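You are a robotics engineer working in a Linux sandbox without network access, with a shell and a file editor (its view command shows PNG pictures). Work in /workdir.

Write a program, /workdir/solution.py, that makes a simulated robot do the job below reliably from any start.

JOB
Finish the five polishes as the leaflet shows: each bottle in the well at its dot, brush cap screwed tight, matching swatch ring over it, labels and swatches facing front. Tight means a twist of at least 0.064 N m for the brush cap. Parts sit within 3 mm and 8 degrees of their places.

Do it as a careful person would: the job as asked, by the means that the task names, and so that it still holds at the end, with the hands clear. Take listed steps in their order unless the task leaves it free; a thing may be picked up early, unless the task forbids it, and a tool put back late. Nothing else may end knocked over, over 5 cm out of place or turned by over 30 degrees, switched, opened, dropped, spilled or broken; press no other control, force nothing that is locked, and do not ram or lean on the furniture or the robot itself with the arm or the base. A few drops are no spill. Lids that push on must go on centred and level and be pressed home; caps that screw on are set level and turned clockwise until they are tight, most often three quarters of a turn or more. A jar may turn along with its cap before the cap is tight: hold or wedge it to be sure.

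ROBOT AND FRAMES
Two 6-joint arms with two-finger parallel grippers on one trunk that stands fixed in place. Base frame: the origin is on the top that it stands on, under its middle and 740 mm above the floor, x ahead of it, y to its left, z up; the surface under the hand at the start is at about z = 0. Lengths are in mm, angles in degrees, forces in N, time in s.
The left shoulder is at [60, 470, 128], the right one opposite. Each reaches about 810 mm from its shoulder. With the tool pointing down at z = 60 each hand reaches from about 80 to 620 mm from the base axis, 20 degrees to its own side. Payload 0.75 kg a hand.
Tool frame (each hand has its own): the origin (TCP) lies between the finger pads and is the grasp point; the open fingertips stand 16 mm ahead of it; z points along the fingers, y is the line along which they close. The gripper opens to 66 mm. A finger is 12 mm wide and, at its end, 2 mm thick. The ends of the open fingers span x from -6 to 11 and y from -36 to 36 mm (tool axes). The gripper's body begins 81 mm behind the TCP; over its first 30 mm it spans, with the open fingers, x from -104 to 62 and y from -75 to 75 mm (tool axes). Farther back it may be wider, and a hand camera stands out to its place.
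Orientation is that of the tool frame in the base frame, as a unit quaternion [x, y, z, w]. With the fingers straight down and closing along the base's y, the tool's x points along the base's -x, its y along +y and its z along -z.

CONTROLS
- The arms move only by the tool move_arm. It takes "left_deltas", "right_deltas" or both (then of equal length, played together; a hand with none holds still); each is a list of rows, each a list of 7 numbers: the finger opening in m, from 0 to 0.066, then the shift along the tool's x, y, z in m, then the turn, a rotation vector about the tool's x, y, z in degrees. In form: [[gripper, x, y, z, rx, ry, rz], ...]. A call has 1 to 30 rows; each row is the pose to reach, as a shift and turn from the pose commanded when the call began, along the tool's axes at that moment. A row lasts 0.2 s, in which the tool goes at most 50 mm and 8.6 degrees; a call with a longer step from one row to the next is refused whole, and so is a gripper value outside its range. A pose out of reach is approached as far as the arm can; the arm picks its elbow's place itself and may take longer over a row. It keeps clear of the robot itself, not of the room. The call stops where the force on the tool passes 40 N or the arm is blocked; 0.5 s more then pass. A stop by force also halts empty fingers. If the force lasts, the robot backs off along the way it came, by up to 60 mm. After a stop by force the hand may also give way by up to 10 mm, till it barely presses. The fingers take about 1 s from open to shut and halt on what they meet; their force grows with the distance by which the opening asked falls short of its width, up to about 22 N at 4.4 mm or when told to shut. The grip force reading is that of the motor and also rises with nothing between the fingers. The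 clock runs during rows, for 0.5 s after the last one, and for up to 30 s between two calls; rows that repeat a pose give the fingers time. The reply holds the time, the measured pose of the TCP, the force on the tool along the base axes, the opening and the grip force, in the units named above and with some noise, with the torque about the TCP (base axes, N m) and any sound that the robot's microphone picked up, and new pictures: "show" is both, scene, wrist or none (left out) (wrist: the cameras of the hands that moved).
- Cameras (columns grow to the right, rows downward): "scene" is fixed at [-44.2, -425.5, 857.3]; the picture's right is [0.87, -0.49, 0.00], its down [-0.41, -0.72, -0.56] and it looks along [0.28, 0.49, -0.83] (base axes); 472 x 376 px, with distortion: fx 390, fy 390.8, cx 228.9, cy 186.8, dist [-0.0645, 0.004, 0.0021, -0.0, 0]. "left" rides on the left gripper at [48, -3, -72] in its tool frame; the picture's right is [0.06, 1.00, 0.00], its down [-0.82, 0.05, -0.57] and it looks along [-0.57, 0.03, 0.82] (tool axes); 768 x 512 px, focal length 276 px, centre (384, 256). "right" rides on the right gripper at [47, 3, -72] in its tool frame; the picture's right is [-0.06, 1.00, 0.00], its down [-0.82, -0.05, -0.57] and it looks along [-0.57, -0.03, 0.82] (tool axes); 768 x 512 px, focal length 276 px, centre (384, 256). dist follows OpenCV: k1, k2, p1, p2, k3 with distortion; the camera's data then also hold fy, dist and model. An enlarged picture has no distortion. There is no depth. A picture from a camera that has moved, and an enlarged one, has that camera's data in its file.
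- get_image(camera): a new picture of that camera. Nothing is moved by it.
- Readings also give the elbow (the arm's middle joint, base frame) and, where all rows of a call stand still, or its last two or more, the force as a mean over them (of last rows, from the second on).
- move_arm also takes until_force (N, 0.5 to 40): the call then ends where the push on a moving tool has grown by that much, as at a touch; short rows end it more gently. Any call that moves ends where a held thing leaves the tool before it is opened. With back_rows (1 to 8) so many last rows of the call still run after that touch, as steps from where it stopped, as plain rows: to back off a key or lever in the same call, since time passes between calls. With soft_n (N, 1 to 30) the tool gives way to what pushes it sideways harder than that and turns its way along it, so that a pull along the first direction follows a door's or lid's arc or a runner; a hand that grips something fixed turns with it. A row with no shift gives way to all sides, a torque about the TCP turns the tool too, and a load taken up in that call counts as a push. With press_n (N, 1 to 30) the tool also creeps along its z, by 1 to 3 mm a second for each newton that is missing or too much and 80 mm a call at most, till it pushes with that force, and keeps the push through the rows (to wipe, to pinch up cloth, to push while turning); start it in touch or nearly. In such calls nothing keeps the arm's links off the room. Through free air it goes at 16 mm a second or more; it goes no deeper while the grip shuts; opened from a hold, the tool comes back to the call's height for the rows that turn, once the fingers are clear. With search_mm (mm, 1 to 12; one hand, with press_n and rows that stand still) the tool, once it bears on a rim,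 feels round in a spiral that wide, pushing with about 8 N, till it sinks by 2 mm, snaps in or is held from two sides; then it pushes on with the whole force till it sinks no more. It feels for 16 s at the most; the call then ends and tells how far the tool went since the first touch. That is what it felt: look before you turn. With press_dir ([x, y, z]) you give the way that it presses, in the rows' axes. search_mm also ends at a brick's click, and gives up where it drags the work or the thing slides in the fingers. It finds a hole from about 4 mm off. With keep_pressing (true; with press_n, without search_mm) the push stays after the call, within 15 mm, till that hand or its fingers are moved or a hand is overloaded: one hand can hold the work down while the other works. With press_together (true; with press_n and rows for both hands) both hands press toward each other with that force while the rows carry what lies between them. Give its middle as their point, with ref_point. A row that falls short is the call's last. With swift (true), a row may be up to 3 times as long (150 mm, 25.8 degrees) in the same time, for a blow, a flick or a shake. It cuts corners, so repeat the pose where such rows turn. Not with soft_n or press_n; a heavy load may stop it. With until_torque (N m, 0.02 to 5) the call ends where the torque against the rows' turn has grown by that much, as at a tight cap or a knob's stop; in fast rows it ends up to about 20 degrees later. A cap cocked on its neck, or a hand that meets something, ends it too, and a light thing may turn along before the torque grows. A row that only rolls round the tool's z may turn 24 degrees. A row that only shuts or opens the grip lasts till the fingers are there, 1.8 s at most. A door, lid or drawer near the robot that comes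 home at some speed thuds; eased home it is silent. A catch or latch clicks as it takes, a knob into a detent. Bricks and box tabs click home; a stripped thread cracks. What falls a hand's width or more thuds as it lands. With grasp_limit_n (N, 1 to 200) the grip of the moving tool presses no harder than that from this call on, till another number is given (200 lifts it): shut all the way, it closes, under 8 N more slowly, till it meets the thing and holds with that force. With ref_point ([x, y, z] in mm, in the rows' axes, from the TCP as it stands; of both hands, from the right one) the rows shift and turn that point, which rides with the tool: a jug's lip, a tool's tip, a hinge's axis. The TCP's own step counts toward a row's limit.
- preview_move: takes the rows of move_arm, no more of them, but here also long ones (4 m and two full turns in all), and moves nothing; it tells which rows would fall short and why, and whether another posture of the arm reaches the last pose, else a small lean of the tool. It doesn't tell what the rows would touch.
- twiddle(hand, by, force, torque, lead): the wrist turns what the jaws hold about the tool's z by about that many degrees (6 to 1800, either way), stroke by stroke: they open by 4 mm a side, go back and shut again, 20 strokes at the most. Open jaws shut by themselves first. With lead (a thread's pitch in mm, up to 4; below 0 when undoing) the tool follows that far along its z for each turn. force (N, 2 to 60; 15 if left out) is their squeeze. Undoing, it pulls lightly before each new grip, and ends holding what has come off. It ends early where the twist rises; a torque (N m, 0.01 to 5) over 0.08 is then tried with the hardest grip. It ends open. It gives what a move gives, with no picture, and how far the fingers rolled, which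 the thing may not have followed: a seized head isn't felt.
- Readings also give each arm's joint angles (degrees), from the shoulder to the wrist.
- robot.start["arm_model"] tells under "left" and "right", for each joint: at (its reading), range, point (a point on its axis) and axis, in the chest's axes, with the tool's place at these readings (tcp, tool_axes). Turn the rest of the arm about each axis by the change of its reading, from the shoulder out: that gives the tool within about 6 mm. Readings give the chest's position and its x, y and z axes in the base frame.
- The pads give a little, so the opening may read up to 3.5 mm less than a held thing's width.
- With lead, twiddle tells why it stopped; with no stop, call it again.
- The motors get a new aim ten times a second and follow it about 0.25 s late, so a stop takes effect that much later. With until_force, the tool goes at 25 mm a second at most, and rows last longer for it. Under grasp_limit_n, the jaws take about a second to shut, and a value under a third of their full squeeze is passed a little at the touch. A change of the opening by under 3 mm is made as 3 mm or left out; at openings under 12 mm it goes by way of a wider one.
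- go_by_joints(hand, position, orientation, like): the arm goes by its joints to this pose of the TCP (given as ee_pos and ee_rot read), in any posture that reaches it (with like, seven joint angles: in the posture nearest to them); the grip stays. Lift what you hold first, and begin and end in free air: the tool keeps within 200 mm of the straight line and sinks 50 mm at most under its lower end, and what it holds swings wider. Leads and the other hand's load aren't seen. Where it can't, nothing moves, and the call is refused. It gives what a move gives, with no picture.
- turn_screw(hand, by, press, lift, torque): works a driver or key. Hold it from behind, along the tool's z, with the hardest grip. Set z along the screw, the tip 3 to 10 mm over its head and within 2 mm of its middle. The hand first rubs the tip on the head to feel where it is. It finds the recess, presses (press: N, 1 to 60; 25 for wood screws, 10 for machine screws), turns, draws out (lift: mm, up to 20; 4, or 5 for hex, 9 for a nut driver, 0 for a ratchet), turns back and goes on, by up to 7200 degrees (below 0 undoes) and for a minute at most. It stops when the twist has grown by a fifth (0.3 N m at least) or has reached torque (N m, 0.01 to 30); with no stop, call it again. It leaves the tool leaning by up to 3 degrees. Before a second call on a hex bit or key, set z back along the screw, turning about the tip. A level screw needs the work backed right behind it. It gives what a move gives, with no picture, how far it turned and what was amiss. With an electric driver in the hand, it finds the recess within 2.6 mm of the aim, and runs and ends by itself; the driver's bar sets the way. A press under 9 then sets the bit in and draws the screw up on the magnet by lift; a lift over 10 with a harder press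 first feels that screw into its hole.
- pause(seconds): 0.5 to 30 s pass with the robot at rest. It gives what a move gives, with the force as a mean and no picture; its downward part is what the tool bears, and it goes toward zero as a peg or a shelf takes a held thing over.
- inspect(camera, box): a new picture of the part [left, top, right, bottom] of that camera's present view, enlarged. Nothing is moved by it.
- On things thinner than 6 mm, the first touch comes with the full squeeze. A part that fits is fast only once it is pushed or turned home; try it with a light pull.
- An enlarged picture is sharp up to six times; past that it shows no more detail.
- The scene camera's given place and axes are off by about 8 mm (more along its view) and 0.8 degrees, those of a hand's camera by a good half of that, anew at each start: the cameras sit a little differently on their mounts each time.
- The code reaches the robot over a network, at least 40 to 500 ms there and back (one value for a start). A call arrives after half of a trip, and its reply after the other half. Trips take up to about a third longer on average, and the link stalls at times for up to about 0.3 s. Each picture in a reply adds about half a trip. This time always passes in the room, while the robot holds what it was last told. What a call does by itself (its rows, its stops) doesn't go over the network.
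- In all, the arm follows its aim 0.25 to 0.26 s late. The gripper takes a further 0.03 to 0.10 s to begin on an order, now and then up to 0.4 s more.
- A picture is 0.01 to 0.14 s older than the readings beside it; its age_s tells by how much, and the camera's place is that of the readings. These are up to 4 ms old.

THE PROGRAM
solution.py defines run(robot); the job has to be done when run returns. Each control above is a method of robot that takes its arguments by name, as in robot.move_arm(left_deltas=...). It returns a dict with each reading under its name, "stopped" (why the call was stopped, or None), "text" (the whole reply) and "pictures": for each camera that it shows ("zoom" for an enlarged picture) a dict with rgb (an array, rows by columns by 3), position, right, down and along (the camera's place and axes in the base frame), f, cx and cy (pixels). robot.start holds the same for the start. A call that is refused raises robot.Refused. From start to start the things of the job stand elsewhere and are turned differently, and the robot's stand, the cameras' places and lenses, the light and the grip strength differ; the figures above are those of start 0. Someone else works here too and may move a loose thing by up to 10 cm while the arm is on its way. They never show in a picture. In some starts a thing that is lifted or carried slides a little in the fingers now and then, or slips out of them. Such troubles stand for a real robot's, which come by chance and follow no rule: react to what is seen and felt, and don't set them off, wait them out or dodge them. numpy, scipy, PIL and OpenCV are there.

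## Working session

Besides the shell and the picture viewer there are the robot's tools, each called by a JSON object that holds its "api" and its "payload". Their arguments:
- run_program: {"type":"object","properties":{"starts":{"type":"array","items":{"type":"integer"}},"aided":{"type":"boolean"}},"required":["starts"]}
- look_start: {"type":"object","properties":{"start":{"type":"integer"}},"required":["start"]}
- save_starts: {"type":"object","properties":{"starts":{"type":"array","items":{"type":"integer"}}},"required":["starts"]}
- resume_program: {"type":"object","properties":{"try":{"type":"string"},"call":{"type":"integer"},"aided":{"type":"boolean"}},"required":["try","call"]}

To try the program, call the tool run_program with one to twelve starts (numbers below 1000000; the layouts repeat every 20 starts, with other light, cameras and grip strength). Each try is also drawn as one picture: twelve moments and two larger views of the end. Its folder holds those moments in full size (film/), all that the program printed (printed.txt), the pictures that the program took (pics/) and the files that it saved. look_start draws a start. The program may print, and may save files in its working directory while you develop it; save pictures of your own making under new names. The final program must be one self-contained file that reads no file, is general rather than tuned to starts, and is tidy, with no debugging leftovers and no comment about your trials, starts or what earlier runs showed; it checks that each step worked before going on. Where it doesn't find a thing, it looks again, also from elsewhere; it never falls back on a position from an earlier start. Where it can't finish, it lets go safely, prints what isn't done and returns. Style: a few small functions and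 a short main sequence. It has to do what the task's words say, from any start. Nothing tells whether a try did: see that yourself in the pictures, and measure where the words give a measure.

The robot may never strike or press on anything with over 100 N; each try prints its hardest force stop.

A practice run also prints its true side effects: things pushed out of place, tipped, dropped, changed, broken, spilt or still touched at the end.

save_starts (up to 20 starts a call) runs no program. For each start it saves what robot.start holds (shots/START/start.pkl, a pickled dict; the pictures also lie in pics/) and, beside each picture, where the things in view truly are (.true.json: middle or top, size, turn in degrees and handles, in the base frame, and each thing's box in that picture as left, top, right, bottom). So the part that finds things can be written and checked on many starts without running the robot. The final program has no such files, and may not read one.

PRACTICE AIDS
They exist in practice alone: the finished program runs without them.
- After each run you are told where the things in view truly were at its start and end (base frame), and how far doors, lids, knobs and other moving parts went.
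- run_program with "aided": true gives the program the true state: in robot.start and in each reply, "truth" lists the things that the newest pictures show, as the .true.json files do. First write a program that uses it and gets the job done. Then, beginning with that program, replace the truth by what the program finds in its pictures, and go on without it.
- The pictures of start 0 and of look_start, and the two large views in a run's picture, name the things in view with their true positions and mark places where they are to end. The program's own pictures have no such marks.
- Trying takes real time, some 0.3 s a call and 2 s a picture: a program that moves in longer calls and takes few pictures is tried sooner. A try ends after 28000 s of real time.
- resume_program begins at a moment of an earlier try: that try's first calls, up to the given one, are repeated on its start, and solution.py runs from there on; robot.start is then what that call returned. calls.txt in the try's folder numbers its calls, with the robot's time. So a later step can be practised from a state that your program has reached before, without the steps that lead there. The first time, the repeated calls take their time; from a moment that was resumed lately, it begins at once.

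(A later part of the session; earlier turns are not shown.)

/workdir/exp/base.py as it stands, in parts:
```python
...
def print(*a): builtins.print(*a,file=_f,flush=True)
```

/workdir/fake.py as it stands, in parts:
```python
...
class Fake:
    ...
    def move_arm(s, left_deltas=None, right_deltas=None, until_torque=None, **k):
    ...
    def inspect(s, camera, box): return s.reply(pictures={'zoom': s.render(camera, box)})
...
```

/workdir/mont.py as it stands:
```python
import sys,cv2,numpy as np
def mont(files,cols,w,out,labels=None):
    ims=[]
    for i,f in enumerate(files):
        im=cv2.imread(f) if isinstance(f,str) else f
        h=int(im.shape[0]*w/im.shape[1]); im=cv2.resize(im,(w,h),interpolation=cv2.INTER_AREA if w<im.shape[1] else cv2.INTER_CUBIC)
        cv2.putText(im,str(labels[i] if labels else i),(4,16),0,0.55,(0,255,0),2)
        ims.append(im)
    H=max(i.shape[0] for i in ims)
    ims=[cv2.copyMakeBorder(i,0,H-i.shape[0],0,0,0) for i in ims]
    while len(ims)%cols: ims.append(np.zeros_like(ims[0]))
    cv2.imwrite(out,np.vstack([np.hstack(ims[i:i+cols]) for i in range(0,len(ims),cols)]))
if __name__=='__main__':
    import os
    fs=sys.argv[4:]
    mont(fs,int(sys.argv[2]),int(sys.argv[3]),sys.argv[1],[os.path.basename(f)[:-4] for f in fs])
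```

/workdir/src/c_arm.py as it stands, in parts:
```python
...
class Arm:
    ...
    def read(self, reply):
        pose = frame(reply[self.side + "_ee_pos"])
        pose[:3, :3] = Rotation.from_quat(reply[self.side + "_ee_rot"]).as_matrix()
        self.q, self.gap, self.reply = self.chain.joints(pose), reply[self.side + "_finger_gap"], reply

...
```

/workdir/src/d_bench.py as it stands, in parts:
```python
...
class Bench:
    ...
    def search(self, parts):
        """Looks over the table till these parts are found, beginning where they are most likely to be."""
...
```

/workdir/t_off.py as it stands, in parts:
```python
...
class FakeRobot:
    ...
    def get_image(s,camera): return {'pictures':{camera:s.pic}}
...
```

View /tmp/a.png

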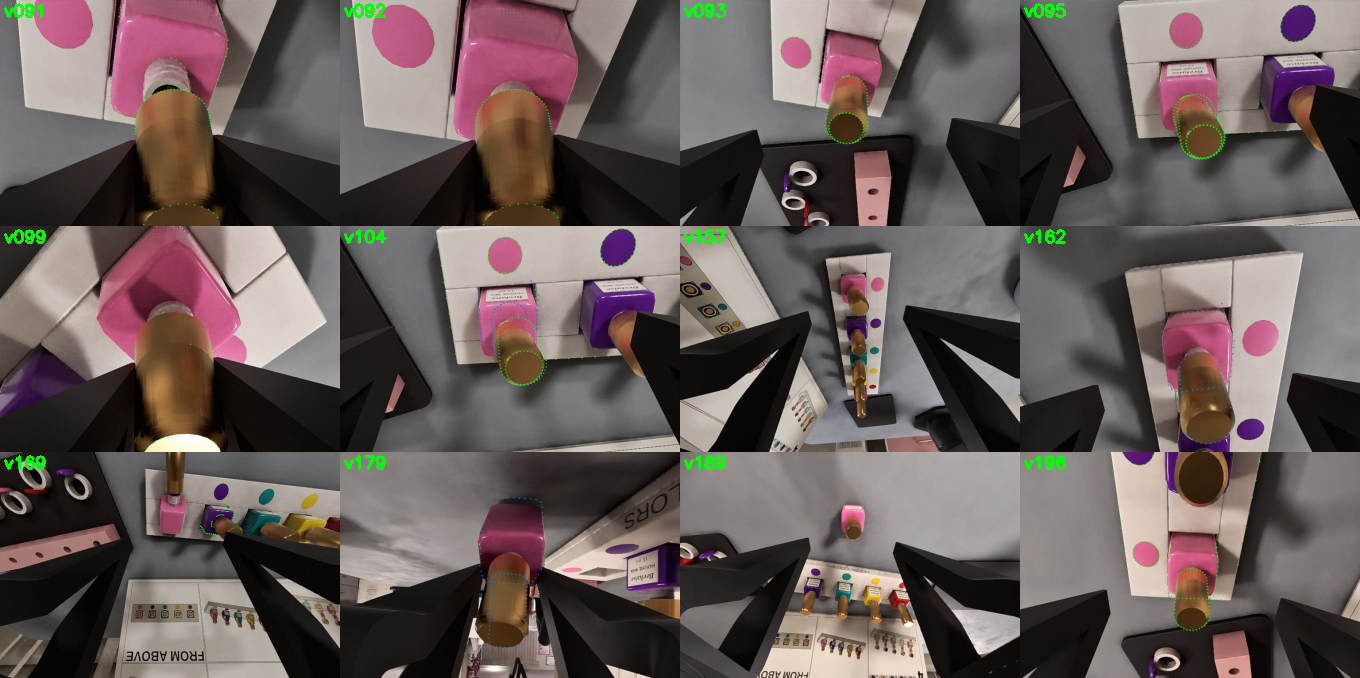

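```bash
cd /workdir && cat > /tmp/amb.py <<'E'
import glob,re,numpy as np,sys
R=[];deep=[]
for d in sorted(glob.glob('/workdir/runs/0%s_start*'%sys.argv[1])):
    L=open(d+'/log.txt').read().split('\n'); step=''; h=None
    for i,l in enumerate(L):
        if '=====' in l: step=l.split()[5]
        if 'hovering' in l: h=float(l.split()[4]); hv=l.split()[2]
        if 'lined up' in l: over=float(l.split()[-1])
        if ' PECK ' in l:
            z=float(re.search(r'\[(.*?)\]',l).group(1).split()[2])
            nxt=next(m for m in L[i+1:] if 'hovering' in m or 'RIM' in m or 'TROUBLE' in m)
            rim=next(m for m in L[i+1:] if 'PECK' in m or 'RIM' in m or 'TROUBLE' in m)
            res='RIM z %.1f tilt %s'%(float(re.search(r'\[(.*?)\]',rim).group(1).split()[2]),rim.split()[-1]) if 'RIM' in rim else 'miss'
            if -3.3<=z<=-1.2: R.append((z,d[-12:],step,hv,nxt.split()[2],nxt.split()[4],'before %.1f over %.1f -> %.1f'%(h,over,h-over+z),res))
            elif z<-3.3: deep.append((z,h-over+z,float(rim.split()[-1]) if 'RIM' in rim else 99))
for r in sorted(R): print(*r)
deep=np.array(deep); print(len(deep),np.percentile(deep,[0,5,50,95,99,100],axis=0).round(2))
E
python3 /tmp/amb.py '2[789]'; awk '($1>=1125 && $1<=1162)' runs/029_start398/log.txt | cut -c1-170;  awk '($1>=434 && $1<=480)' runs/029_start398/log.txt | grep -E "RIM|PECK|hover|===" | cut -c1-170
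```

```text
1125 c805 v204 stroke True -0.05 21.30 16.30 [-0.73  0.74 -4.  ] [-0.73  0.74 -4.  ] [-1.54 -0.89 -4.1 ]
1126 c806 v204   then True 0.17 29.05 16.50 [-1.54 -0.89 -4.1 ]
1130 c810 v205 see rack 0.95 [ 0.26  1.63  1.11 -0.16 -0.16 -0.15]
1130 c810 v205 see gold cap 0.95 [ 0.33 -0.43 -5.31  0.42  0.4   0.23]
1130 c810 v205 RIM [ 0.33 -0.41 -0.31  0.63  0.43  0.23] 0.58
1132 c811 v205 anchored left [-0.01 -0.04 -0.1   0.1   0.06 -0.03] [ 0.19 -2.13 -0.25  0.04 -0.35  0.1 ] None
1135 c814 v207 see rack 0.84 [-0.16 -0.05  0.53  0.32  0.18  0.07]
1135 c814 v207 see rack 0.83 [-0.01  0.02  0.01  0.07  0.04  0.01]
1135 c814 v207 see gold cap 0.92 [ 0.09 -0.13 -4.71  0.25 -0.05 -0.16]
1135 c814 v207 RIM [ 0.11 -0.15  0.29  0.06 -0.23 -0.16] 0.25
1135 c814 v207 ===== screw_cap teal
1139 c816 v208 see gold cap 0.90 [-0.45 -1.93 -2.32  0.18 -0.39  0.78]
1142 c818 v208 settle 1 [-0.21 -0.03  0.35]
1144 c819 v208 surround [ 0.25 -0.76  0.33]
1144 c819 v208 settle 0 [-0.25  0.76 -0.33]
1144 c819 v208 settle 0 [-0.25  0.76 -0.33]
1147 c823 v208 lined up 3 [ 0.24 -0.38] over -3.49
1160 c826 v208 stroke False 0.02 129.58 17.10 [-1.34  0.73  3.05] [-1.44  0.84  3.05] [-1.73 -1.25  1.96]
1160 c826 v208   then False 0.02 129.58 17.10 [-1.73 -1.25  1.96]
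 434 c329 v70 hovering 11.75 tilt 0.27
 437 c331 v70 ===== seat_cap teal
 444 c337 v72 hovering 8.75 tilt 0.96
 448 c341 v72 PECK 1 [ 0.67  1.38 -0.44] aim [0. 0. 0.]
 449 c343 v73 hovering 5.75 tilt 0.56
 454 c348 v73 PECK 2 [ 0.68  1.24 -0.15] aim [-0.61  0.76 -1.04]
 455 c350 v74 hovering 11.00 tilt 0.79
 458 c353 v74 PECK 3 [ 0.11  1.46 -0.1 ] aim [-0.72  0.9  -1.3 ]
 459 c355 v75 hovering 10.25 tilt 0.15
 463 c359 v75 PECK 4 [ 0.39  1.34 -0.22] aim [-0.88  1.13 -1.57]
 464 c361 v76 hovering 9.00 tilt 0.60
 469 c366 v76 PECK 5 [-0.82 -0.54 -0.03] aim [-1.24  1.09 -1.6 ]
 470 c368 v77 hovering 13.25 tilt 0.86
 473 c371 v77 PECK 6 [-0.75 -0.37  0.37] aim [-0.11  0.38 -0.87]
 474 c373 v78 hovering 8.75 tilt 1.23
 479 c378 v78 PECK 7 [-0.41 -0.04  0.34] aim [-0.82  1.37 -1.21]Traceback (most recent call last):
  File "/tmp/amb.py", line 6, in <module>
    if '=====' in l: step=l.split()[5]
                          ~~~~~~~~~^^^
IndexError: list index out of range
```

```bash
cd /workdir && sed -i "s/if '=====' in l: step/if ' ===== ' in l: step/" /tmp/amb.py; python3 /tmp/amb.py '2[789]'; awk '($1>=480 && $1<=520)' runs/029_start398/log.txt | grep -E "RIM|PECK|hover|===" | cut -c1-170;  awk '($1>=1160 && $1<=1218)' runs/029_start398/log.txt | cut -c1-170; cat /tmp/mv.py; cd runs/029_start398; python3 ../../mont.py /tmp/a.png 3 440 v208.jpg v209.jpg v211.jpg
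```

```text
-3.01 029_start427 red v84 v85 -2.00 before 12.5 over 9.8 -> -0.3 miss
-2.7 027_start355 purple v66 v67 -5.75 before 7.0 over 5.8 -> -1.5 RIM z 6.0 tilt 0.94
-2.46 027_start354 teal v63 v64 -2.00 before 11.5 over 8.6 -> 0.4 miss
-2.45 028_start387 yellow v55 v56 -2.50 before 8.2 over 9.3 -> -3.5 miss
-2.26 027_start367 red v88 v89 -3.25 before 7.0 over 13.1 -> -8.4 RIM z 5.5 tilt 0.85
-2.26 029_start403 purple v116 v117 -2.25 before 12.2 over 3.6 -> 6.4 miss
-2.04 028_start373 teal v57 v58 -2.25 before 9.0 over 6.8 -> 0.2 miss
-1.84 029_start406 pink v46 v47 -1.00 before 13.0 over 6.1 -> 5.1 miss
-1.79 027_start362 red v72 v73 2.50 before 9.8 over 9.2 -> -1.3 miss
-1.71 027_start350 yellow v78 v79 -1.00 before 10.8 over 7.0 -> 2.1 RIM z 5.6 tilt 0.67
-1.7 029_start427 teal v62 v63 0.50 before 6.2 over -0.5 -> 5.1 miss
-1.64 028_start373 yellow v51 v52 -1.00 before 8.2 over 1.6 -> 5.0 miss
-1.58 029_start399 pink v75 v76 1.00 before 10.2 over 8.4 -> 0.3 miss
-1.53 027_start363 teal v60 v61 -3.25 before 11.2 over 7.2 -> 2.6 RIM z 9.0 tilt 10.15
-1.53 027_start367 teal v57 v58 -1.50 before 8.0 over 6.6 -> -0.2 miss
-1.52 028_start376 yellow v58 v59 -1.75 before 10.0 over 7.0 -> 1.5 miss
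-1.51 027_start355 pink v71 v72 0.50 before 13.5 over 5.4 -> 6.6 miss
-1.48 027_start354 red v53 v54 -2.25 before 9.0 over 3.2 -> 4.3 miss
-1.42 029_start427 purple v53 v54 -1.75 before 8.2 over 9.6 -> -2.8 miss
-1.39 027_start362 teal v92 v93 2.25 before 9.8 over 3.7 -> 4.7 miss
-1.38 027_start350 pink v104 v105 -1.00 before 6.8 over 2.4 -> 3.0 miss
-1.38 029_start398 pink v91 v92 -5.25 before 6.2 over 5.9 -> -1.0 RIM z 9.7 tilt 8.56
-1.3 028_start376 pink v43 v44 -4.75 before 7.8 over 21.2 -> -14.7 RIM z 7.9 tilt 6.63
-1.26 027_start357 purple v83 v84 -0.75 before 8.0 over 8.9 -> -2.2 miss
-1.26 028_start374 teal v81 v82 -1.75 before 5.5 over 4.8 -> -0.6 miss
-1.25 028_start381 teal v57 v58 -2.00 before 6.8 over 2.7 -> 2.8 miss
-1.23 029_start402 yellow v70 v71 -3.50 before 10.5 over 6.6 -> 2.7 RIM z 11.1 tilt 5.44
163 [[-6.110e+00 -1.173e+01  1.000e-02]
 [-5.330e+00 -8.890e+00  1.200e-01]
 [-4.530e+00 -5.030e+00  4.700e-01]
 [-3.880e+00 -1.600e-01  9.400e-01]
 [-3.660e+00  2.030e+00  1.260e+00]
 [-3.560e+00  4.780e+00  1.450e+00]]
 481 c380 v79 hovering 8.75 tilt 1.00
 482 c381 v79 PECK 8 [-0.3   0.47  0.11] aim [-0.92  0.3  -1.15]
 483 c383 v80 hovering 8.25 tilt 1.17
 488 c388 v80 PECK 9 [-0.73  2.68 -0.44] aim [ 0.05  0.98 -1.02]
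 489 c390 v81 hovering 9.50 tilt 0.85
 494 c395 v81 PECK 10 [-0.67 -0.13  0.22] aim [-1.3   1.06 -1.08]
 495 c397 v82 hovering 10.25 tilt 0.96
 500 c402 v82 PECK 11 [ 0.83  1.4  -0.12] aim [-0.19 -0.03 -0.95]
 501 c404 v83 hovering 7.00 tilt 1.01
 506 c409 v83 PECK 12 [-0.41 -1.46 -4.46] aim [-0.32  1.52 -0.97]
 511 c414 v84 RIM [ 0.53  0.48  7.38  0.22 -0.26  1.55] 0.24
 511 c414 v84 ===== seat_cap purple
1160 c826 v208 stroke False 0.02 129.58 17.10 [-1.34  0.73  3.05] [-1.44  0.84  3.05] [-1.73 -1.25  1.96]
1160 c826 v208   then False 0.02 129.58 17.10 [-1.73 -1.25  1.96]
1164 c828 v208 settle 0 [-0.15 -1.63  2.14]
1168 c832 v208 lined up 3 [-0.14  0.02] over -0.11
1178 c835 v208 stroke False 0.00 129.30 17.20 [-0.03  0.15  2.25] [-0.03  0.15  2.25] [-0.51 -1.44  2.05]
1178 c835 v208   then False 0.00 129.30 17.20 [-0.51 -1.44  2.05]
1183 c837 v208 settle 0 [-1.14 -1.01  1.84]
1186 c841 v208 lined up 3 [0.56 0.39] over -0.31
1197 c844 v208 stroke True 0.00 120.16 0.00 [ 0.08 -0.84  2.15] [ 0.08 -0.84  2.15] [-1.59 -3.52  1.84]
1202 c847 v208   then False 0.06 146.47 0.00 [-1.39 -3.72  1.84]
1208 c850 v208 settle 1 [ 0.53 -1.05  3.56]
1211 c854 v208 lined up 3 [ 0.73 -1.57] over 0.77
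1217 c859 v209 TROUBLE the cap is not screwed down tight
import pickle,sys,numpy as np
np.set_printoptions(precision=1,suppress=True,linewidth=200)
M=pickle.load(open(f'/workdir/runs/{sys.argv[1]}/log.pkl','rb'))['moves']
for m in M:
    if m['side']==sys.argv[2] and float(sys.argv[3])<m['t']<float(sys.argv[4]): print('%.0f'%m['t'],m['n'],'T' if m['touching'] else ' ','goal',m['goal'],'lack',m['goal']-m['q'],'aim-q',m['aims'][-1]-m['q'],'trim',m['trim'][:,1:3].T.ravel(),'F',np.array(m['F']).round())
```

View /tmp/a.png

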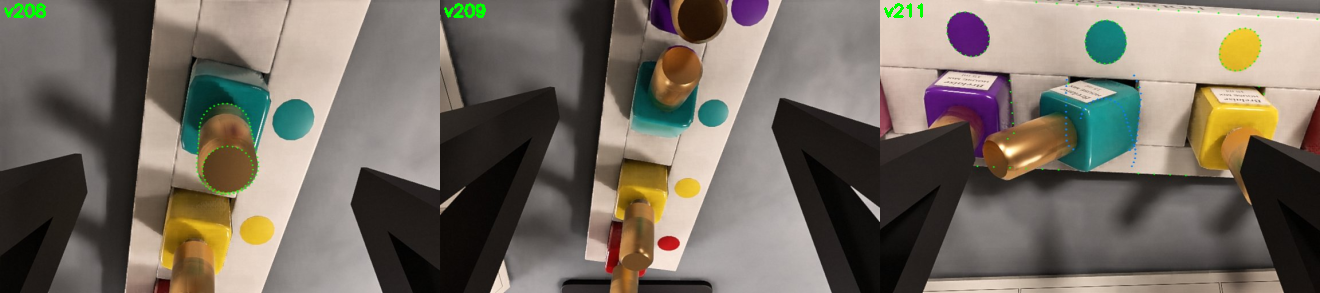

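```bash
cd /workdir/runs/029_start398; sed -n 815,848p calls.txt | cut -c1-200; ls /workdir | head -80 | tr '\n' ' '
```

```text
815 1139.4 s move_arm
816 1139.5 s inspect
817 1141.0 s move_arm
818 1142.0 s move_arm
819 1144.2 s move_arm
820 1144.9 s move_arm
821 1145.7 s move_arm
822 1146.5 s move_arm
823 1147.3 s move_arm
824 1149.3 s move_arm
825 1150.1 s move_arm
826 1159.7 s move_arm
827 1160.9 s move_arm
828 1164.5 s move_arm
829 1165.3 s move_arm
830 1166.1 s move_arm
831 1166.9 s move_arm
832 1167.7 s move_arm
833 1169.0 s move_arm
834 1169.8 s move_arm
835 1178.2 s move_arm
836 1179.8 s move_arm
837 1183.2 s move_arm
838 1184.0 s move_arm
839 1184.8 s move_arm
840 1185.6 s move_arm
841 1186.4 s move_arm
842 1188.0 s move_arm
843 1188.8 s move_arm
844 1197.4 s move_arm
845 1198.8 s move_arm
846 1200.2 s move_arm
847 1201.5 s move_arm
848 1203.3 s move_arm
__pycache__ a5.py a6.py a7.py an23.py an_stop.py an_z.py build.sh drift.py e1.py e2.py e3.py ed.py exp f0.txt f5.txt fake fake.py lags.pkl log.txt m.jpg m_arm.py m_f0.py m_f1.py m_f2.py m_rack.py m_shape.py m_shape2.py m_shape3.py mont.py ofit.py p1.py p2.py p3.py p4.py p5.py p6.py p7.py pics plot.py runs rv.py shots solution.py src src_bak_019 src_bak_024 src_bak_025 src_bak_026 src_bak_027 src_bak_028 src_bak_029 src_old start0 t1.py t2.py t3.py t4.py t5.py t6.py t7.py t8.py t9.py t_bot.py t_fall.py t_hold.py t_hue.py t_ly.py t_ly2.py t_neck.py t_off.py t_rim.py t_sw.py t_yaw.py tab.py tr.sh truth.py view 
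```

```bash
cd /workdir && cat > solution.py <<'E'
import numpy as np, cv2
def run(robot):
    sc = robot.get_image(camera='scene')['pictures']['scene']
    p = np.array([303, 63, 40.]) - sc['position']; v = np.array([p @ sc['right'], p @ sc['down']]) / (p @ sc['along']) * sc['f'] + (sc['cx'], sc['cy'])
    box = [int(v[0] - 36), int(v[1] - 29), int(v[0] + 36), int(v[1] + 29)]
    ims = []
    for k in range(8):
        a = robot.inspect(camera='scene', box=box)['pictures']['zoom']['rgb']
        b = robot.inspect(camera='left', box=[234, 90, 534, 340])['pictures']['zoom']['rgb']
        ims.append(np.vstack([cv2.resize(a, (330, 266), interpolation=cv2.INTER_AREA), cv2.resize(b, (330, 266), interpolation=cv2.INTER_AREA)]))
        r = robot.move_arm(left_deltas=[[0, 0, 0, 0, 0, 0, 10 * (i + 1)] for i in range(4)])
        print(k, r['left_ee_pos'], r['left_torque'], r['left_force'], r['left_finger_gap'], r['stopped'])
    cv2.imwrite('m.png', np.vstack([np.hstack(ims[:4]), np.hstack(ims[4:])])[..., ::-1])
E
```

```text
(no output)
```

{"api": "resume_program", "payload": {"try": "029_start398", "call": 843}}

```text
start 398: the program ran to its end; ended at 1203 s after 25 calls; force stops 0; side effects: house teal cap is still touched; picture: runs/030_start398/film.png
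truly, at the start (base frame, mm): house color rack middle [296.0, 63.0, 11.0], turned -98.0 degrees; house polish bottle middle [282.0, 413.0, 30.0], turned 6.0 degrees; house polish bottle middle [270.0, 364.0, 30.0], turned -95.0 degrees; house polish bottle middle [276.0, 297.0, 30.0], turned -84.0 degrees; house polish bottle middle [341.0, 403.0, 30.0], turned -92.0 degrees; house polish bottle middle [344.0, 332.0, 30.0], turned -78.0 degrees; swatch ring middle [248.0, -168.0, 19.0], turned -82.0 degrees; swatch ring middle [238.0, -215.0, 19.0], turned 85.0 degrees; swatch ring middle [261.0, -259.0, 19.0], turned -82.0 degrees; swatch ring middle [268.0, -305.0, 19.0], turned -82.0 degrees; swatch ring middle [275.0, -350.0, 19.0], turned -82.0 degrees; brush cap middle [316.0, -158.0, 41.0], turned -82.0 degrees; brush cap middle [323.0, -204.0, 41.0], turned -82.0 degrees; brush cap middle [329.0, -249.0, 41.0], turned -82.0 degrees; brush cap middle [336.0, -295.0, 41.0], turned -82.0 degrees; brush cap middle [343.0, -340.0, 41.0], turned -82.0 degrees
truly, at the end (base frame, mm): house color rack middle [296.0, 63.0, 11.0], turned -98.0 degrees; house polish bottle middle [301.0, 64.0, 34.0], turned -98.0 degrees; house polish bottle middle [286.0, -52.0, 33.0], turned -100.0 degrees; house polish bottle middle [319.0, 177.0, 33.0], turned -98.0 degrees; house polish bottle middle [311.0, 120.0, 33.0], turned -98.0 degrees; house polish bottle middle [294.0, 5.0, 33.0], turned -101.0 degrees; swatch ring middle [248.0, -168.0, 19.0], turned -82.0 degrees; swatch ring middle [238.0, -214.0, 19.0], turned 85.0 degrees; swatch ring middle [261.0, -259.0, 19.0], turned -82.0 degrees; swatch ring middle [268.0, -305.0, 19.0], turned -82.0 degrees; swatch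 ring middle [275.0, -350.0, 19.0], turned -82.0 degrees; brush cap middle [319.0, 177.0, 54.0], turned -38.0 degrees; brush cap middle [311.0, 120.0, 54.0], turned -98.0 degrees; brush cap middle [300.0, 66.0, 50.0], turned -80.0 degrees; brush cap middle [294.0, 5.0, 48.0], turned -40.0 degrees; brush cap middle [286.0, -52.0, 48.0], turned -54.0 degrees
0 [303.2, 59.2, 75.5] [0.38, 0.08, -0.01] [-0.4, -0.8, 1.3] 17.2 None
1 [302.9, 59.3, 75.2] [-0.26, -0.19, 0.05] [-4.7, 9.1, -0.2] 17.2 None
2 [302.8, 59.2, 75.2] [-0.33, -0.28, -0.02] [-4.5, 6.9, -1.0] 17.2 None
3 [302.6, 59.2, 75.1] [0.22, 0.0, 0.1] [-0.4, 1.2, -0.5] 17.2 None
4 [302.3, 58.8, 75.0] [-0.33, -0.11, 0.19] [-4.4, 7.6, 0.3] 17.2 None
5 [302.7, 59.1, 74.8] [-0.29, -0.05, 0.08] [-4.3, 6.7, 0.0] 17.2 None
6 [302.8, 58.9, 74.7] [0.4, 0.11, 0.06] [2.9, -6.5, 2.5] 17.1 None
7 [303.5, 58.4, 75.4] [0.05, -0.01, 0.06] [1.1, -1.6, 1.8] 15.1 None
```

View /workdir/runs/030_start398/m.png

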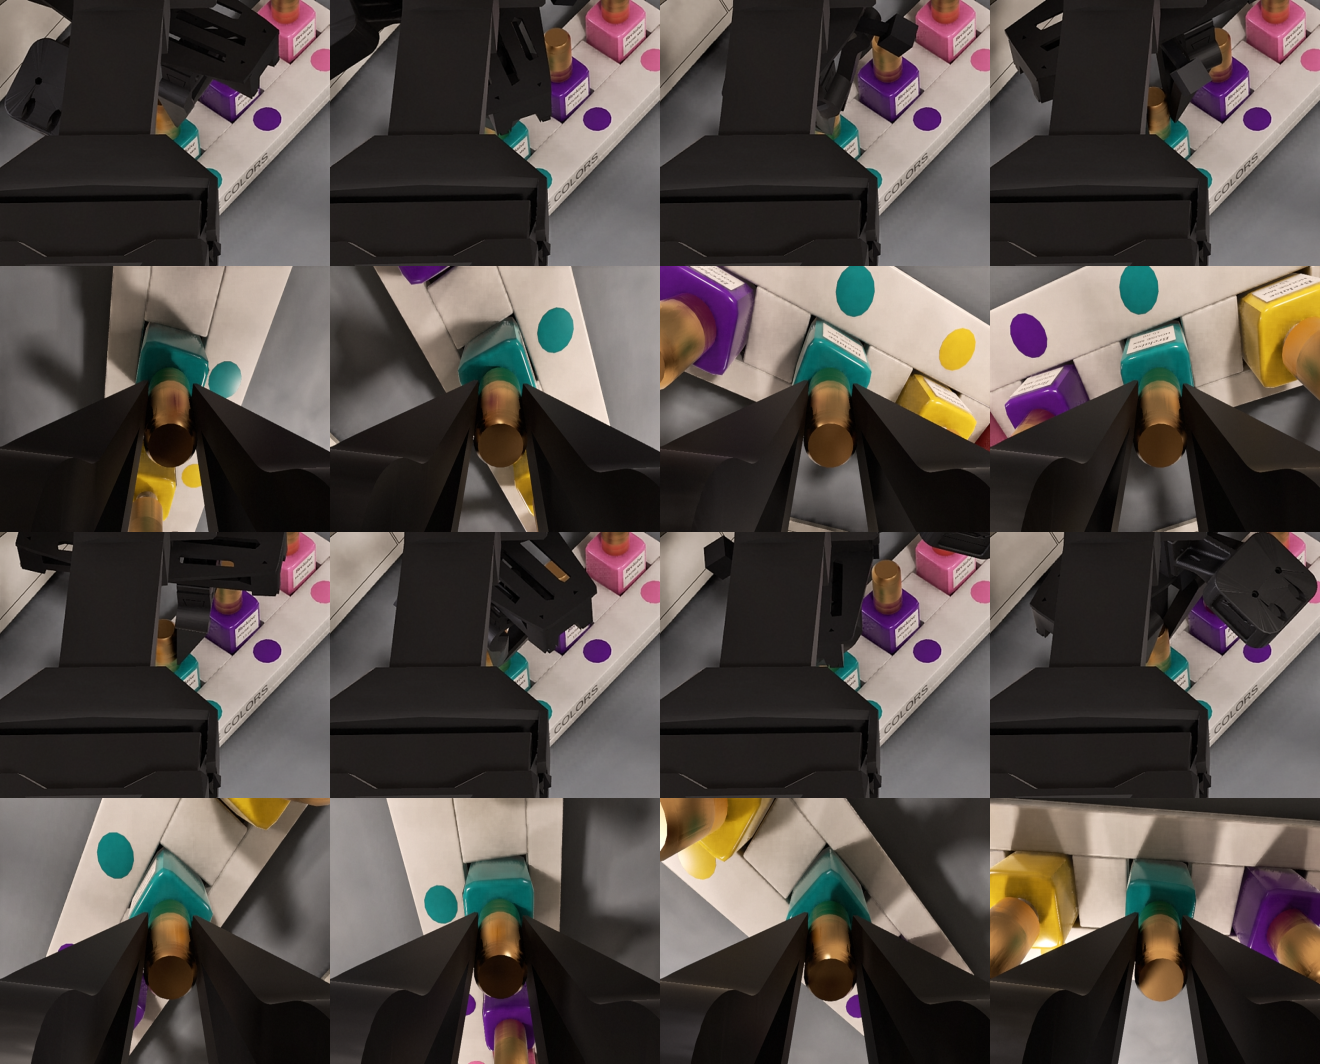

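```bash
cd /workdir && cat > solution.py <<'E'
import numpy as np, cv2
from scipy.spatial.transform import Rotation
def run(robot):
    for k in range(16):
        r = robot.move_arm(left_deltas=[[0, 0, 0, 0, 0, 0, 10 * (i + 1)] for i in range(2)], show='wrist')
        z = Rotation.from_quat(r['left_ee_rot']).as_matrix()[:, 2]
        T = [t for t in r['truth'] if abs(t.get('middle', [0, 0, 0])[1] - 64) < 15 and 'rack' not in t['name']]
        if k == 0: print(T)
        print(k, r['left_ee_pos'], '%.3f' % -(z @ r['left_torque']), r['left_torque'][2], r['left_finger_gap'], r['left_grip_force'], r['stopped'], [(t['middle'], t.get('turn')) for t in T])
E
grep -h "  then True" runs/02[89]_start*/log.txt | awk '{print $6}' | sort -n | uniq -c | tr '\n' ';'; echo; grep -E "stroke|then" runs/029_start398/log.txt | cut -c1-60
```

```text
      6 0.10;      2 0.11;      5 0.12;     11 0.13;      7 0.14;      9 0.15;     12 0.16;      9 0.17;     10 0.18;     10 0.19;      7 0.20;     10 0.21;      5 0.22;      3 0.23;      3 0.24;      2 0.25;      1 0.26;      1 0.27;      2 0.28;
1021 c744 v200 stroke False 0.03 129.28 17.20 [0.25 0.32 0.8
1021 c744 v200   then False 0.03 129.28 17.20 [ 0.51 -1.18  
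1040 c753 v200 stroke False 0.01 129.27 16.90 [-1.25 -0.16 -
1040 c753 v200   then False 0.01 129.27 16.90 [-0.84 -1.56 -
1056 c762 v200 stroke True -0.05 29.00 16.60 [-0.4  -0.55 -1
1059 c764 v200   then True 0.14 46.08 16.50 [ 0.59 -0.5  -2.
1092 c787 v204 stroke False -0.01 129.78 17.20 [-0.22 -0.01 
1092 c787 v204   then False -0.01 129.78 17.20 [ 0.03 -1.03 
1109 c796 v204 stroke False 0.05 129.74 16.50 [ 0.4   0.05 -
1109 c796 v204   then False 0.05 129.74 16.50 [-0.19 -1.5  -
1125 c805 v204 stroke True -0.05 21.30 16.30 [-0.73  0.74 -4
1126 c806 v204   then True 0.17 29.05 16.50 [-1.54 -0.89 -4.
1160 c826 v208 stroke False 0.02 129.58 17.10 [-1.34  0.73  
1160 c826 v208   then False 0.02 129.58 17.10 [-1.73 -1.25  
1178 c835 v208 stroke False 0.00 129.30 17.20 [-0.03  0.15  
1178 c835 v208   then False 0.00 129.30 17.20 [-0.51 -1.44  
1197 c844 v208 stroke True 0.00 120.16 0.00 [ 0.08 -0.84  2.
1202 c847 v208   then False 0.06 146.47 0.00 [-1.39 -3.72  1
1303 c916 v228 stroke True -0.09 -107.41 17.20 [-1.56  0.65 
1304 c917 v228   then True 0.14 -99.90 17.20 [-3.51 -4.72  3
1336 c936 v232 stroke False 0.04 129.64 16.90 [0.09 0.16 3.1
1336 c936 v232   then False 0.04 129.64 16.90 [0.59 1.2  2.3
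1354 c945 v232 stroke False 0.00 129.43 17.10 [-1.56  0.61  
1354 c945 v232   then False 0.00 129.43 17.10 [-0.83 -0.71  
1371 c954 v232 stroke True -0.05 31.88 16.90 [1.03 0.84 2.56
1374 c956 v232   then True 0.13 48.55 17.20 [-0.94 -0.52  2.
1410 c976 v236 stroke False -0.01 129.77 16.90 [ 0.18 -0.12 
1410 c976 v236   then False -0.01 129.77 16.90 [0.38 0.43 2.
1431 c985 v236 stroke False 0.09 129.31 17.20 [ 1.04 -0.37  
1431 c985 v236   then False 0.09 129.31 17.20 [ 0.18 -0.12  
1448 c994 v236 stroke True -0.05 10.67 17.20 [ 0.51 -0.27  2
1451 c996 v236   then True 0.16 27.24 16.90 [0.95 0.52 2.99]
```

{"api": "resume_program", "payload": {"try": "029_start398", "call": 843, "aided": true}}

```text
start 398: the program ran to its end; ended at 1206 s after 16 calls; force stops 0; side effects: house teal cap is still touched; picture: runs/031_start398/film.png
truly, at the start (base frame, mm): house color rack middle [296.0, 63.0, 11.0], turned -98.0 degrees; house polish bottle middle [282.0, 413.0, 30.0], turned 6.0 degrees; house polish bottle middle [270.0, 364.0, 30.0], turned -95.0 degrees; house polish bottle middle [276.0, 297.0, 30.0], turned -84.0 degrees; house polish bottle middle [341.0, 403.0, 30.0], turned -92.0 degrees; house polish bottle middle [344.0, 332.0, 30.0], turned -78.0 degrees; swatch ring middle [248.0, -168.0, 19.0], turned -82.0 degrees; swatch ring middle [238.0, -215.0, 19.0], turned 85.0 degrees; swatch ring middle [261.0, -259.0, 19.0], turned -82.0 degrees; swatch ring middle [268.0, -305.0, 19.0], turned -82.0 degrees; swatch ring middle [275.0, -350.0, 19.0], turned -82.0 degrees; brush cap middle [316.0, -158.0, 41.0], turned -82.0 degrees; brush cap middle [323.0, -204.0, 41.0], turned -82.0 degrees; brush cap middle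 [329.0, -249.0, 41.0], turned -82.0 degrees; brush cap middle [336.0, -295.0, 41.0], turned -82.0 degrees; brush cap middle [343.0, -340.0, 41.0], turned -82.0 degrees
truly, at the end (base frame, mm): house color rack middle [296.0, 63.0, 11.0], turned -98.0 degrees; house polish bottle middle [301.0, 64.0, 34.0], turned -99.0 degrees; house polish bottle middle [286.0, -52.0, 33.0], turned -100.0 degrees; house polish bottle middle [311.0, 120.0, 33.0], turned -98.0 degrees; house polish bottle middle [294.0, 5.0, 33.0], turned -101.0 degrees; swatch ring middle [248.0, -168.0, 19.0], turned -82.0 degrees; swatch ring middle [238.0, -214.0, 19.0], turned 85.0 degrees; swatch ring middle [261.0, -259.0, 19.0], turned -82.0 degrees; swatch ring middle [268.0, -305.0, 19.0], turned -82.0 degrees; swatch ring middle [275.0, -350.0, 19.0], turned -82.0 degrees; brush cap middle [300.0, 66.0, 50.0], turned -80.0 degrees; brush cap middle [294.0, 5.0, 48.0], turned -40.0 degrees; brush cap middle [286.0, -52.0, 48.0], turned -54.0 degrees; polish set leaflet middle [520.0, 59.0, 133.0], turned -93.0 degrees; brush board middle [295.0, -254.0, 19.0], turned -82.0 degrees; bottle board middle [307.0, 366.0, 3.0], turned -87.0 degrees
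[]
0 [303.2, 59.3, 75.5] 0.012 0.01 17.2 13.7 None []
1 [303.1, 59.4, 75.1] 0.027 0.03 17.2 14.1 None []
2 [303.1, 59.3, 75.1] 0.039 0.04 17.2 14.0 None []
3 [302.9, 59.2, 75.4] -0.002 0.0 17.2 14.2 None []
4 [302.8, 59.3, 74.8] -0.012 -0.01 17.2 13.7 None []
5 [302.8, 59.1, 75.0] 0.001 0.0 17.2 13.9 None []
6 [302.7, 59.3, 74.9] -0.019 -0.02 17.2 13.8 None []
7 [302.6, 59.3, 74.9] 0.091 0.09 17.2 13.6 None []
8 [302.6, 59.3, 74.9] 0.092 0.09 17.1 13.8 None []
9 [302.3, 58.8, 74.7] 0.062 0.06 17.2 14.2 None []
10 [302.5, 59.1, 74.7] 0.183 0.18 17.1 13.8 None []
11 [302.6, 59.1, 74.7] 0.092 0.09 17.2 14.6 None []
12 [302.0, 58.7, 74.7] 0.193 0.19 17.2 14.6 None []
13 [303.5, 59.0, 74.7] 0.081 0.08 16.9 14.1 None []
14 [304.0, 59.5, 75.0] 0.088 0.09 16.9 13.8 None []
15 [303.6, 58.9, 75.9] 0.050 0.05 14.8 13.8 None []
```

```bash
cd /workdir && grep -n -E "force=|until_torque" src_old/* src_bak_0*/e_job.py e*.py exp/* 2>/dev/null | cut -c1-170 | head -40; cat > /tmp/st.py <<'E'
import glob,re,numpy as np,sys,collections
C=collections.Counter()
for d in sorted(glob.glob('/workdir/runs/0%s_start*'%sys.argv[1])):
    L=open(d+'/log.txt').read().split('\n'); seq=[]; out=[]
    for i,l in enumerate(L):
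        w=l.split()
        if ' stroke ' in l:
            w2=L[i+1].split(); n=int(w2[1][1:])-int(w[1][1:])
            seq.append('-' if w[4]=='False' else ('T%d'%n if w2[4]=='True' else 'f'))
            if w2[4]=='True': out.append('%s:%.0f:%s'%(''.join(seq),float(w[6]),w2[5])); C[''.join(seq)]+=1; seq=[]
    print(d[-12:],*out)
print(C)
E
python3 /tmp/st.py '2[6789]'
```

```text
src_old/e_job.py:148:        arm.read(bench.robot.twiddle(hand=arm.side, by=720, force=15, torque=.1, lead=3))
src_bak_019/e_job.py:277:        arm.grip(0, force=16)
src_bak_019/e_job.py:278:        twist = arm.roll(280, 10, until_torque=.09)
src_bak_024/e_job.py:331:        arm.grip(0, force=16)
src_bak_024/e_job.py:332:        twist = arm.roll(280, 10, until_torque=.09)
src_bak_025/e_job.py:355:        arm.grip(0, force=16)
src_bak_025/e_job.py:358:        twist = arm.roll(280, 10, until_torque=.09)
src_bak_026/e_job.py:368:        arm.grip(0, force=16)
src_bak_026/e_job.py:371:        twist = arm.roll(280, 10, until_torque=.09)
src_bak_027/e_job.py:371:        arm.grip(0, force=16)
src_bak_027/e_job.py:374:        twist = arm.roll(280, 10, until_torque=.09)
src_bak_028/e_job.py:403:        arm.grip(0, force=16)
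src_bak_028/e_job.py:409:        arm.roll(280, 10, until_torque=.09)
src_bak_029/e_job.py:403:        arm.grip(0, force=16)
src_bak_029/e_job.py:409:        arm.roll(280, 10, until_torque=.09)
e2.py:84:        arm.grip(0, force=16)
e2.py:87:        twist = arm.roll(280, 10, until_torque=.09)
exp/e11.py:17:            r=roll(0,60,8,until_torque=.1); rep('roll',r); truth()
exp/e11.py:23:    rep('twiddle',robot.twiddle(hand='left',by=90,force=15,torque=.1,lead=3)); truth()
exp/e11.py:24:    rep('twiddle',robot.twiddle(hand='left',by=90,force=15,torque=.075)); truth()
exp/e12.py:17:        r=rep('roll',roll(0,300,30,2.2,until_torque=.08)); truth(); tz()Traceback (most recent call last):
  File "/tmp/st.py", line 10, in <module>
    if w2[4]=='True': out.append('%s:%.0f:%s'%(''.join(seq),float(w[6]),w2[5])); C[''.join(seq)]+=1; seq=[]
                                                            ~~~~~^^^^^^
ValueError: could not convert string to float: 'row'
```

```bash
cd /workdir && python3 /tmp/st.py '2[89]'; for r in 025 026 027; do grep -h "  then True" runs/${r}_start*/log.txt | awk '{print $6}' | sort -n | uniq -c | tr -s ' ' | tr '\n' ';'; echo; done
```

```text
028_start368 --T1:18:0.24 --T1:19:0.13 --T1:21:0.12 --T1:68:0.12 --T1:18:0.17
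028_start369 --T1:13:0.16 --T1:32:0.18 --T1:18:0.21 --T1:11:0.19 --T1:12:0.16
028_start370 --T1:79:0.19 --T1:16:0.20 --T1:26:0.18 --T1:22:0.20 --T1:111:0.15
028_start371 --T1:30:0.10 --T1:36:0.17 --T1:78:0.13 --fT1:-102:0.13 --T1:8:0.22
028_start372 --T1:41:0.24 --T3:46:0.17 --T1:26:0.15 --T1:32:0.25 --T1:10:0.28
028_start373 --T1:13:0.22 --T2:20:0.13 --T1:23:0.16 --T1:27:0.12 --T1:30:0.12
028_start374 --T1:27:0.19 --T1:28:0.13 --T1:39:0.15 --T1:31:0.18 --T1:23:0.16
028_start375 --T1:14:0.16 --T1:29:0.19 --T1:20:0.18 --T1:11:0.10 --T1:16:0.15
028_start376 --T1:24:0.27 --T1:16:0.13 --T1:38:0.19 --T1:17:0.20 -----T1:25:0.15
028_start377 --T1:17:0.16 --T2:13:0.14 --T1:20:0.15 --T1:30:0.21 --T1:47:0.16
028_start381 --T1:14:0.15 --T1:20:0.19 --T1:23:0.17 --T1:48:0.13 --T1:22:0.21
028_start387 --T1:16:0.21 --T1:16:0.24 --T1:20:0.17 --T1:21:0.20 --T1:20:0.22
029_start394 --fT1:-121:0.21 --T1:26:0.23 --T1:29:0.18 --T1:19:0.19 --T1:26:0.23
029_start398 --T2:29:0.14 --T1:21:0.17 --fT1:-107:0.14 --T2:32:0.13 --T2:11:0.16
029_start399 --T1:16:0.14 --T1:31:0.17 --T1:16:0.17 --T1:45:0.18 ---T1:-60:0.10
029_start400 --T1:26:0.20 --T1:32:0.19 --T1:18:0.15 --T1:31:0.18 --T1:16:0.10
029_start401 --T1:40:0.19 --T1:19:0.16 --T1:29:0.16 --T1:32:0.20 ---T1:-128:0.21
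029_start402 --T1:21:0.28 --T1:26:0.26 --T1:22:0.25 ---T1:16:0.14 --T2:17:0.22
029_start403 --T2:17:0.13 --T1:17:0.16 --T1:22:0.23 --T2:28:0.10 --T1:112:0.13
029_start404
029_start405 --T1:50:0.12 --T1:21:0.21 --T1:26:0.10 --T1:33:0.17 --T1:75:0.21
029_start406 --T1:20:0.18 --T1:19:0.11 --T1:16:0.11 --T1:14:0.14 --T1:26:0.13
029_start407 --T1:22:0.22 --T1:17:0.16 --T1:19:0.21 --T2:10:0.18 --T1:10:0.15
029_start427 --fT1:-136:0.18 --T1:28:0.20 --T1:36:0.19 --T1:22:0.14 --T1:65:0.21
Counter({'--T1': 97, '--T2': 9, '--fT1': 4, '---T1': 3, '--T3': 1, '-----T1': 1})
 1 0.10; 3 0.12; 2 0.13; 2 0.14; 3 0.15; 2 0.16; 4 0.17; 2 0.18; 2 0.19; 3 0.20; 1 0.24;
 2 0.11; 2 0.12; 2 0.13; 2 0.14; 3 0.15; 2 0.16; 2 0.17; 1 0.18; 3 0.19; 2 0.20; 3 0.21; 3 0.22; 2 0.23; 1 0.28;
 1 0.10; 8 0.11; 6 0.12; 3 0.13; 8 0.15; 3 0.16; 5 0.17; 7 0.18; 3 0.19; 2 0.20; 3 0.21; 3 0.22; 2 0.23; 2 0.24; 1 0.25; 1 0.29;
```

```bash
cd /workdir && cat > solution.py <<'E'
import numpy as np, cv2
def run(robot):
    def roll(angles, **k):
        r = robot.move_arm(left_deltas=[[0, 0, 0, 0, 0, 0, float(a)] for a in angles], **k)
        print(angles[-1], len(angles), k, r['left_joint angles'][-1], r['left_ee_pos'], r['left_torque'], r['left_finger_gap'], r['left_grip_force'], r['stopped'], {n: v for n, v in r.items() if 'mean' in n and 'left' in n})
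        return r
    roll([0, 0, 0, 0])
    roll([3, 6, 9, 9, 9, 9]); roll([3, 6, 9, 9, 9, 9])
    roll(list(range(10, 250, 10)), until_torque=.06)
    for _ in range(3): r = roll([3, 6, 9, 9, 9, 9])
    print(r['text'][:900])
    roll([0, 0], grasp_limit_n=200)
    for _ in range(5): roll([3, 6, 9, 9, 9, 9])
E
```

```text
(no output)
```

{"api": "resume_program", "payload": {"try": "029_start398", "call": 843}}

```text
start 398: the program ran to its end; ended at 1215 s after 13 calls; force stops 0; side effects: house teal cap is still touched; picture: runs/032_start398/film.png
truly, at the start (base frame, mm): house color rack middle [296.0, 63.0, 11.0], turned -98.0 degrees; house polish bottle middle [282.0, 413.0, 30.0], turned 6.0 degrees; house polish bottle middle [270.0, 364.0, 30.0], turned -95.0 degrees; house polish bottle middle [276.0, 297.0, 30.0], turned -84.0 degrees; house polish bottle middle [341.0, 403.0, 30.0], turned -92.0 degrees; house polish bottle middle [344.0, 332.0, 30.0], turned -78.0 degrees; swatch ring middle [248.0, -168.0, 19.0], turned -82.0 degrees; swatch ring middle [238.0, -215.0, 19.0], turned 85.0 degrees; swatch ring middle [261.0, -259.0, 19.0], turned -82.0 degrees; swatch ring middle [268.0, -305.0, 19.0], turned -82.0 degrees; swatch ring middle [275.0, -350.0, 19.0], turned -82.0 degrees; brush cap middle [316.0, -158.0, 41.0], turned -82.0 degrees; brush cap middle [323.0, -204.0, 41.0], turned -82.0 degrees; brush cap middle [329.0, -249.0, 41.0], turned -82.0 degrees; brush cap middle [336.0, -295.0, 41.0], turned -82.0 degrees; brush cap middle [343.0, -340.0, 41.0], turned -82.0 degrees
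truly, at the end (base frame, mm): house color rack middle [296.0, 63.0, 11.0], turned -98.0 degrees; house polish bottle middle [301.0, 63.0, 34.0], turned -101.0 degrees; house polish bottle middle [286.0, -52.0, 33.0], turned -100.0 degrees; house polish bottle middle [319.0, 177.0, 33.0], turned -98.0 degrees; house polish bottle middle [311.0, 120.0, 33.0], turned -98.0 degrees; house polish bottle middle [294.0, 5.0, 33.0], turned -101.0 degrees; swatch ring middle [248.0, -168.0, 19.0], turned -82.0 degrees; swatch ring middle [238.0, -214.0, 19.0], turned 85.0 degrees; swatch ring middle [261.0, -259.0, 19.0], turned -82.0 degrees; swatch ring middle [268.0, -305.0, 19.0], turned -82.0 degrees; swatch ring middle [275.0, -350.0, 19.0], turned -82.0 degrees; brush cap middle [319.0, 177.0, 54.0], turned -38.0 degrees; brush cap middle [311.0, 120.0, 54.0], turned -98.0 degrees; brush cap middle [300.0, 64.0, 50.0], turned -82.0 degrees; brush cap middle [294.0, 5.0, 48.0], turned -40.0 degrees; brush cap middle [286.0, -52.0, 48.0], turned -54.0 degrees
0 4 {} 149.8 [303.0, 59.2, 75.1] [0.31, 0.19, 0.03] 17.2 13.7 None {'left_mean force': [0.21, -0.54, 1.37]}
9 6 {} 141.3 [303.2, 59.0, 75.0] [0.36, 0.13, 0.02] 17.2 14.1 None {'left_mean force': [2.52, -4.77, 2.38]}
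9 6 {} 132.1 [303.1, 59.4, 75.0] [-0.3, -0.21, 0.03] 17.2 14.1 None {'left_mean force': [-2.88, 4.5, 0.29]}
240 24 {'until_torque': 0.06} -74.4 [302.9, 59.8, 75.2] [-0.37, -0.11, -0.04] 17.4 14.8 stopped in row 23 (left hand): the torque grew by the amount asked; the commanded pose is now the measured one {}
9 6 {} -81.9 [302.9, 59.8, 75.1] [-0.2, -0.16, 0.09] 17.2 13.9 None {'left_mean force': [-3.64, 5.43, 0.01]}
9 6 {} -91.2 [303.0, 59.8, 75.0] [-0.3, -0.22, 0.07] 17.2 13.8 None {'left_mean force': [-2.97, 4.98, 0.2]}
9 6 {} -99.8 [303.2, 59.7, 74.9] [-0.32, -0.23, 0.16] 16.9 13.9 None {'left_mean force': [-3.55, 5.93, -0.05]}
t: 1205.0
left_ee_pos: [303.2, 59.7, 74.9]
left_ee_rot: [0.983, 0.183, -0.002, 0.002]
left_force: [-4.7, 5.8, 0.0]
left_mean force: [-3.55, 5.93, -0.05]
left_torque: [-0.32, -0.23, 0.16]
left_finger_gap: 16.9
left_grip_force: 13.9
left_joint angles: [59.2, 27.4, 0.0, 80.6, 0.3, 71.9, -99.8]
left_elbow: [158.1, 305.9, 367.2]
right_ee_pos: [255.2, -389.2, 210.0]
right_ee_rot: [0.014, 0.999, 0.027, 0.021]
right_force: [-0.7, 0.1, -0.3]
right_mean force: [-0.36, -0.39, -0.7]
right_torque: [0.06, -0.14, -0.01]
right_finger_gap: 66.0
right_grip_force: 0.1
right_joint angles: [20.6, -30.4, 0.0, 121.9, 2.0, 85.2, 22.1]
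right_elbow: [-33.9, -505.1, 416.9]
left joints allow a turn about the tool's z of: [70.0, -270.0]
chest position: [0.0, 0.1, 128.1]
chest axes: [[1.0, 0.0, 0.0], [0.0, 1.0, 0.0], [0.0, 0.0, 1.0]]
0 2 {'grasp_limit_n': 200} -99.8 [303.2, 59.7, 74.9] [-0.3, -0.22, 0.16] 16.6 23.4 None {'left_mean force': [-3.84, 5.77, 0.03]}
9 6 {} -108.3 [304.4, 60.4, 75.0] [-0.26, -0.22, 0.21] 16.8 24.1 None {'left_mean force': [-3.37, 5.98, 0.14]}
9 6 {} -117.9 [304.9, 60.5, 75.2] [-0.33, -0.19, 0.07] 16.3 23.8 None {'left_mean force': [-2.87, 5.74, -0.01]}
9 6 {} -126.5 [305.8, 60.4, 75.7] [-0.14, -0.13, 0.17] 15.9 23.4 None {'left_mean force': [-2.65, 4.82, 0.04]}
9 6 {} -136.4 [305.9, 59.8, 75.6] [0.13, 0.0, 0.01] 14.4 24.3 None {'left_mean force': [1.85, -2.04, 1.57]}
9 6 {} -144.3 [306.6, 58.9, 75.9] [-0.18, -0.2, 0.16] 13.7 24.1 None {'left_mean force': [2.19, -3.03, 0.82]}
```

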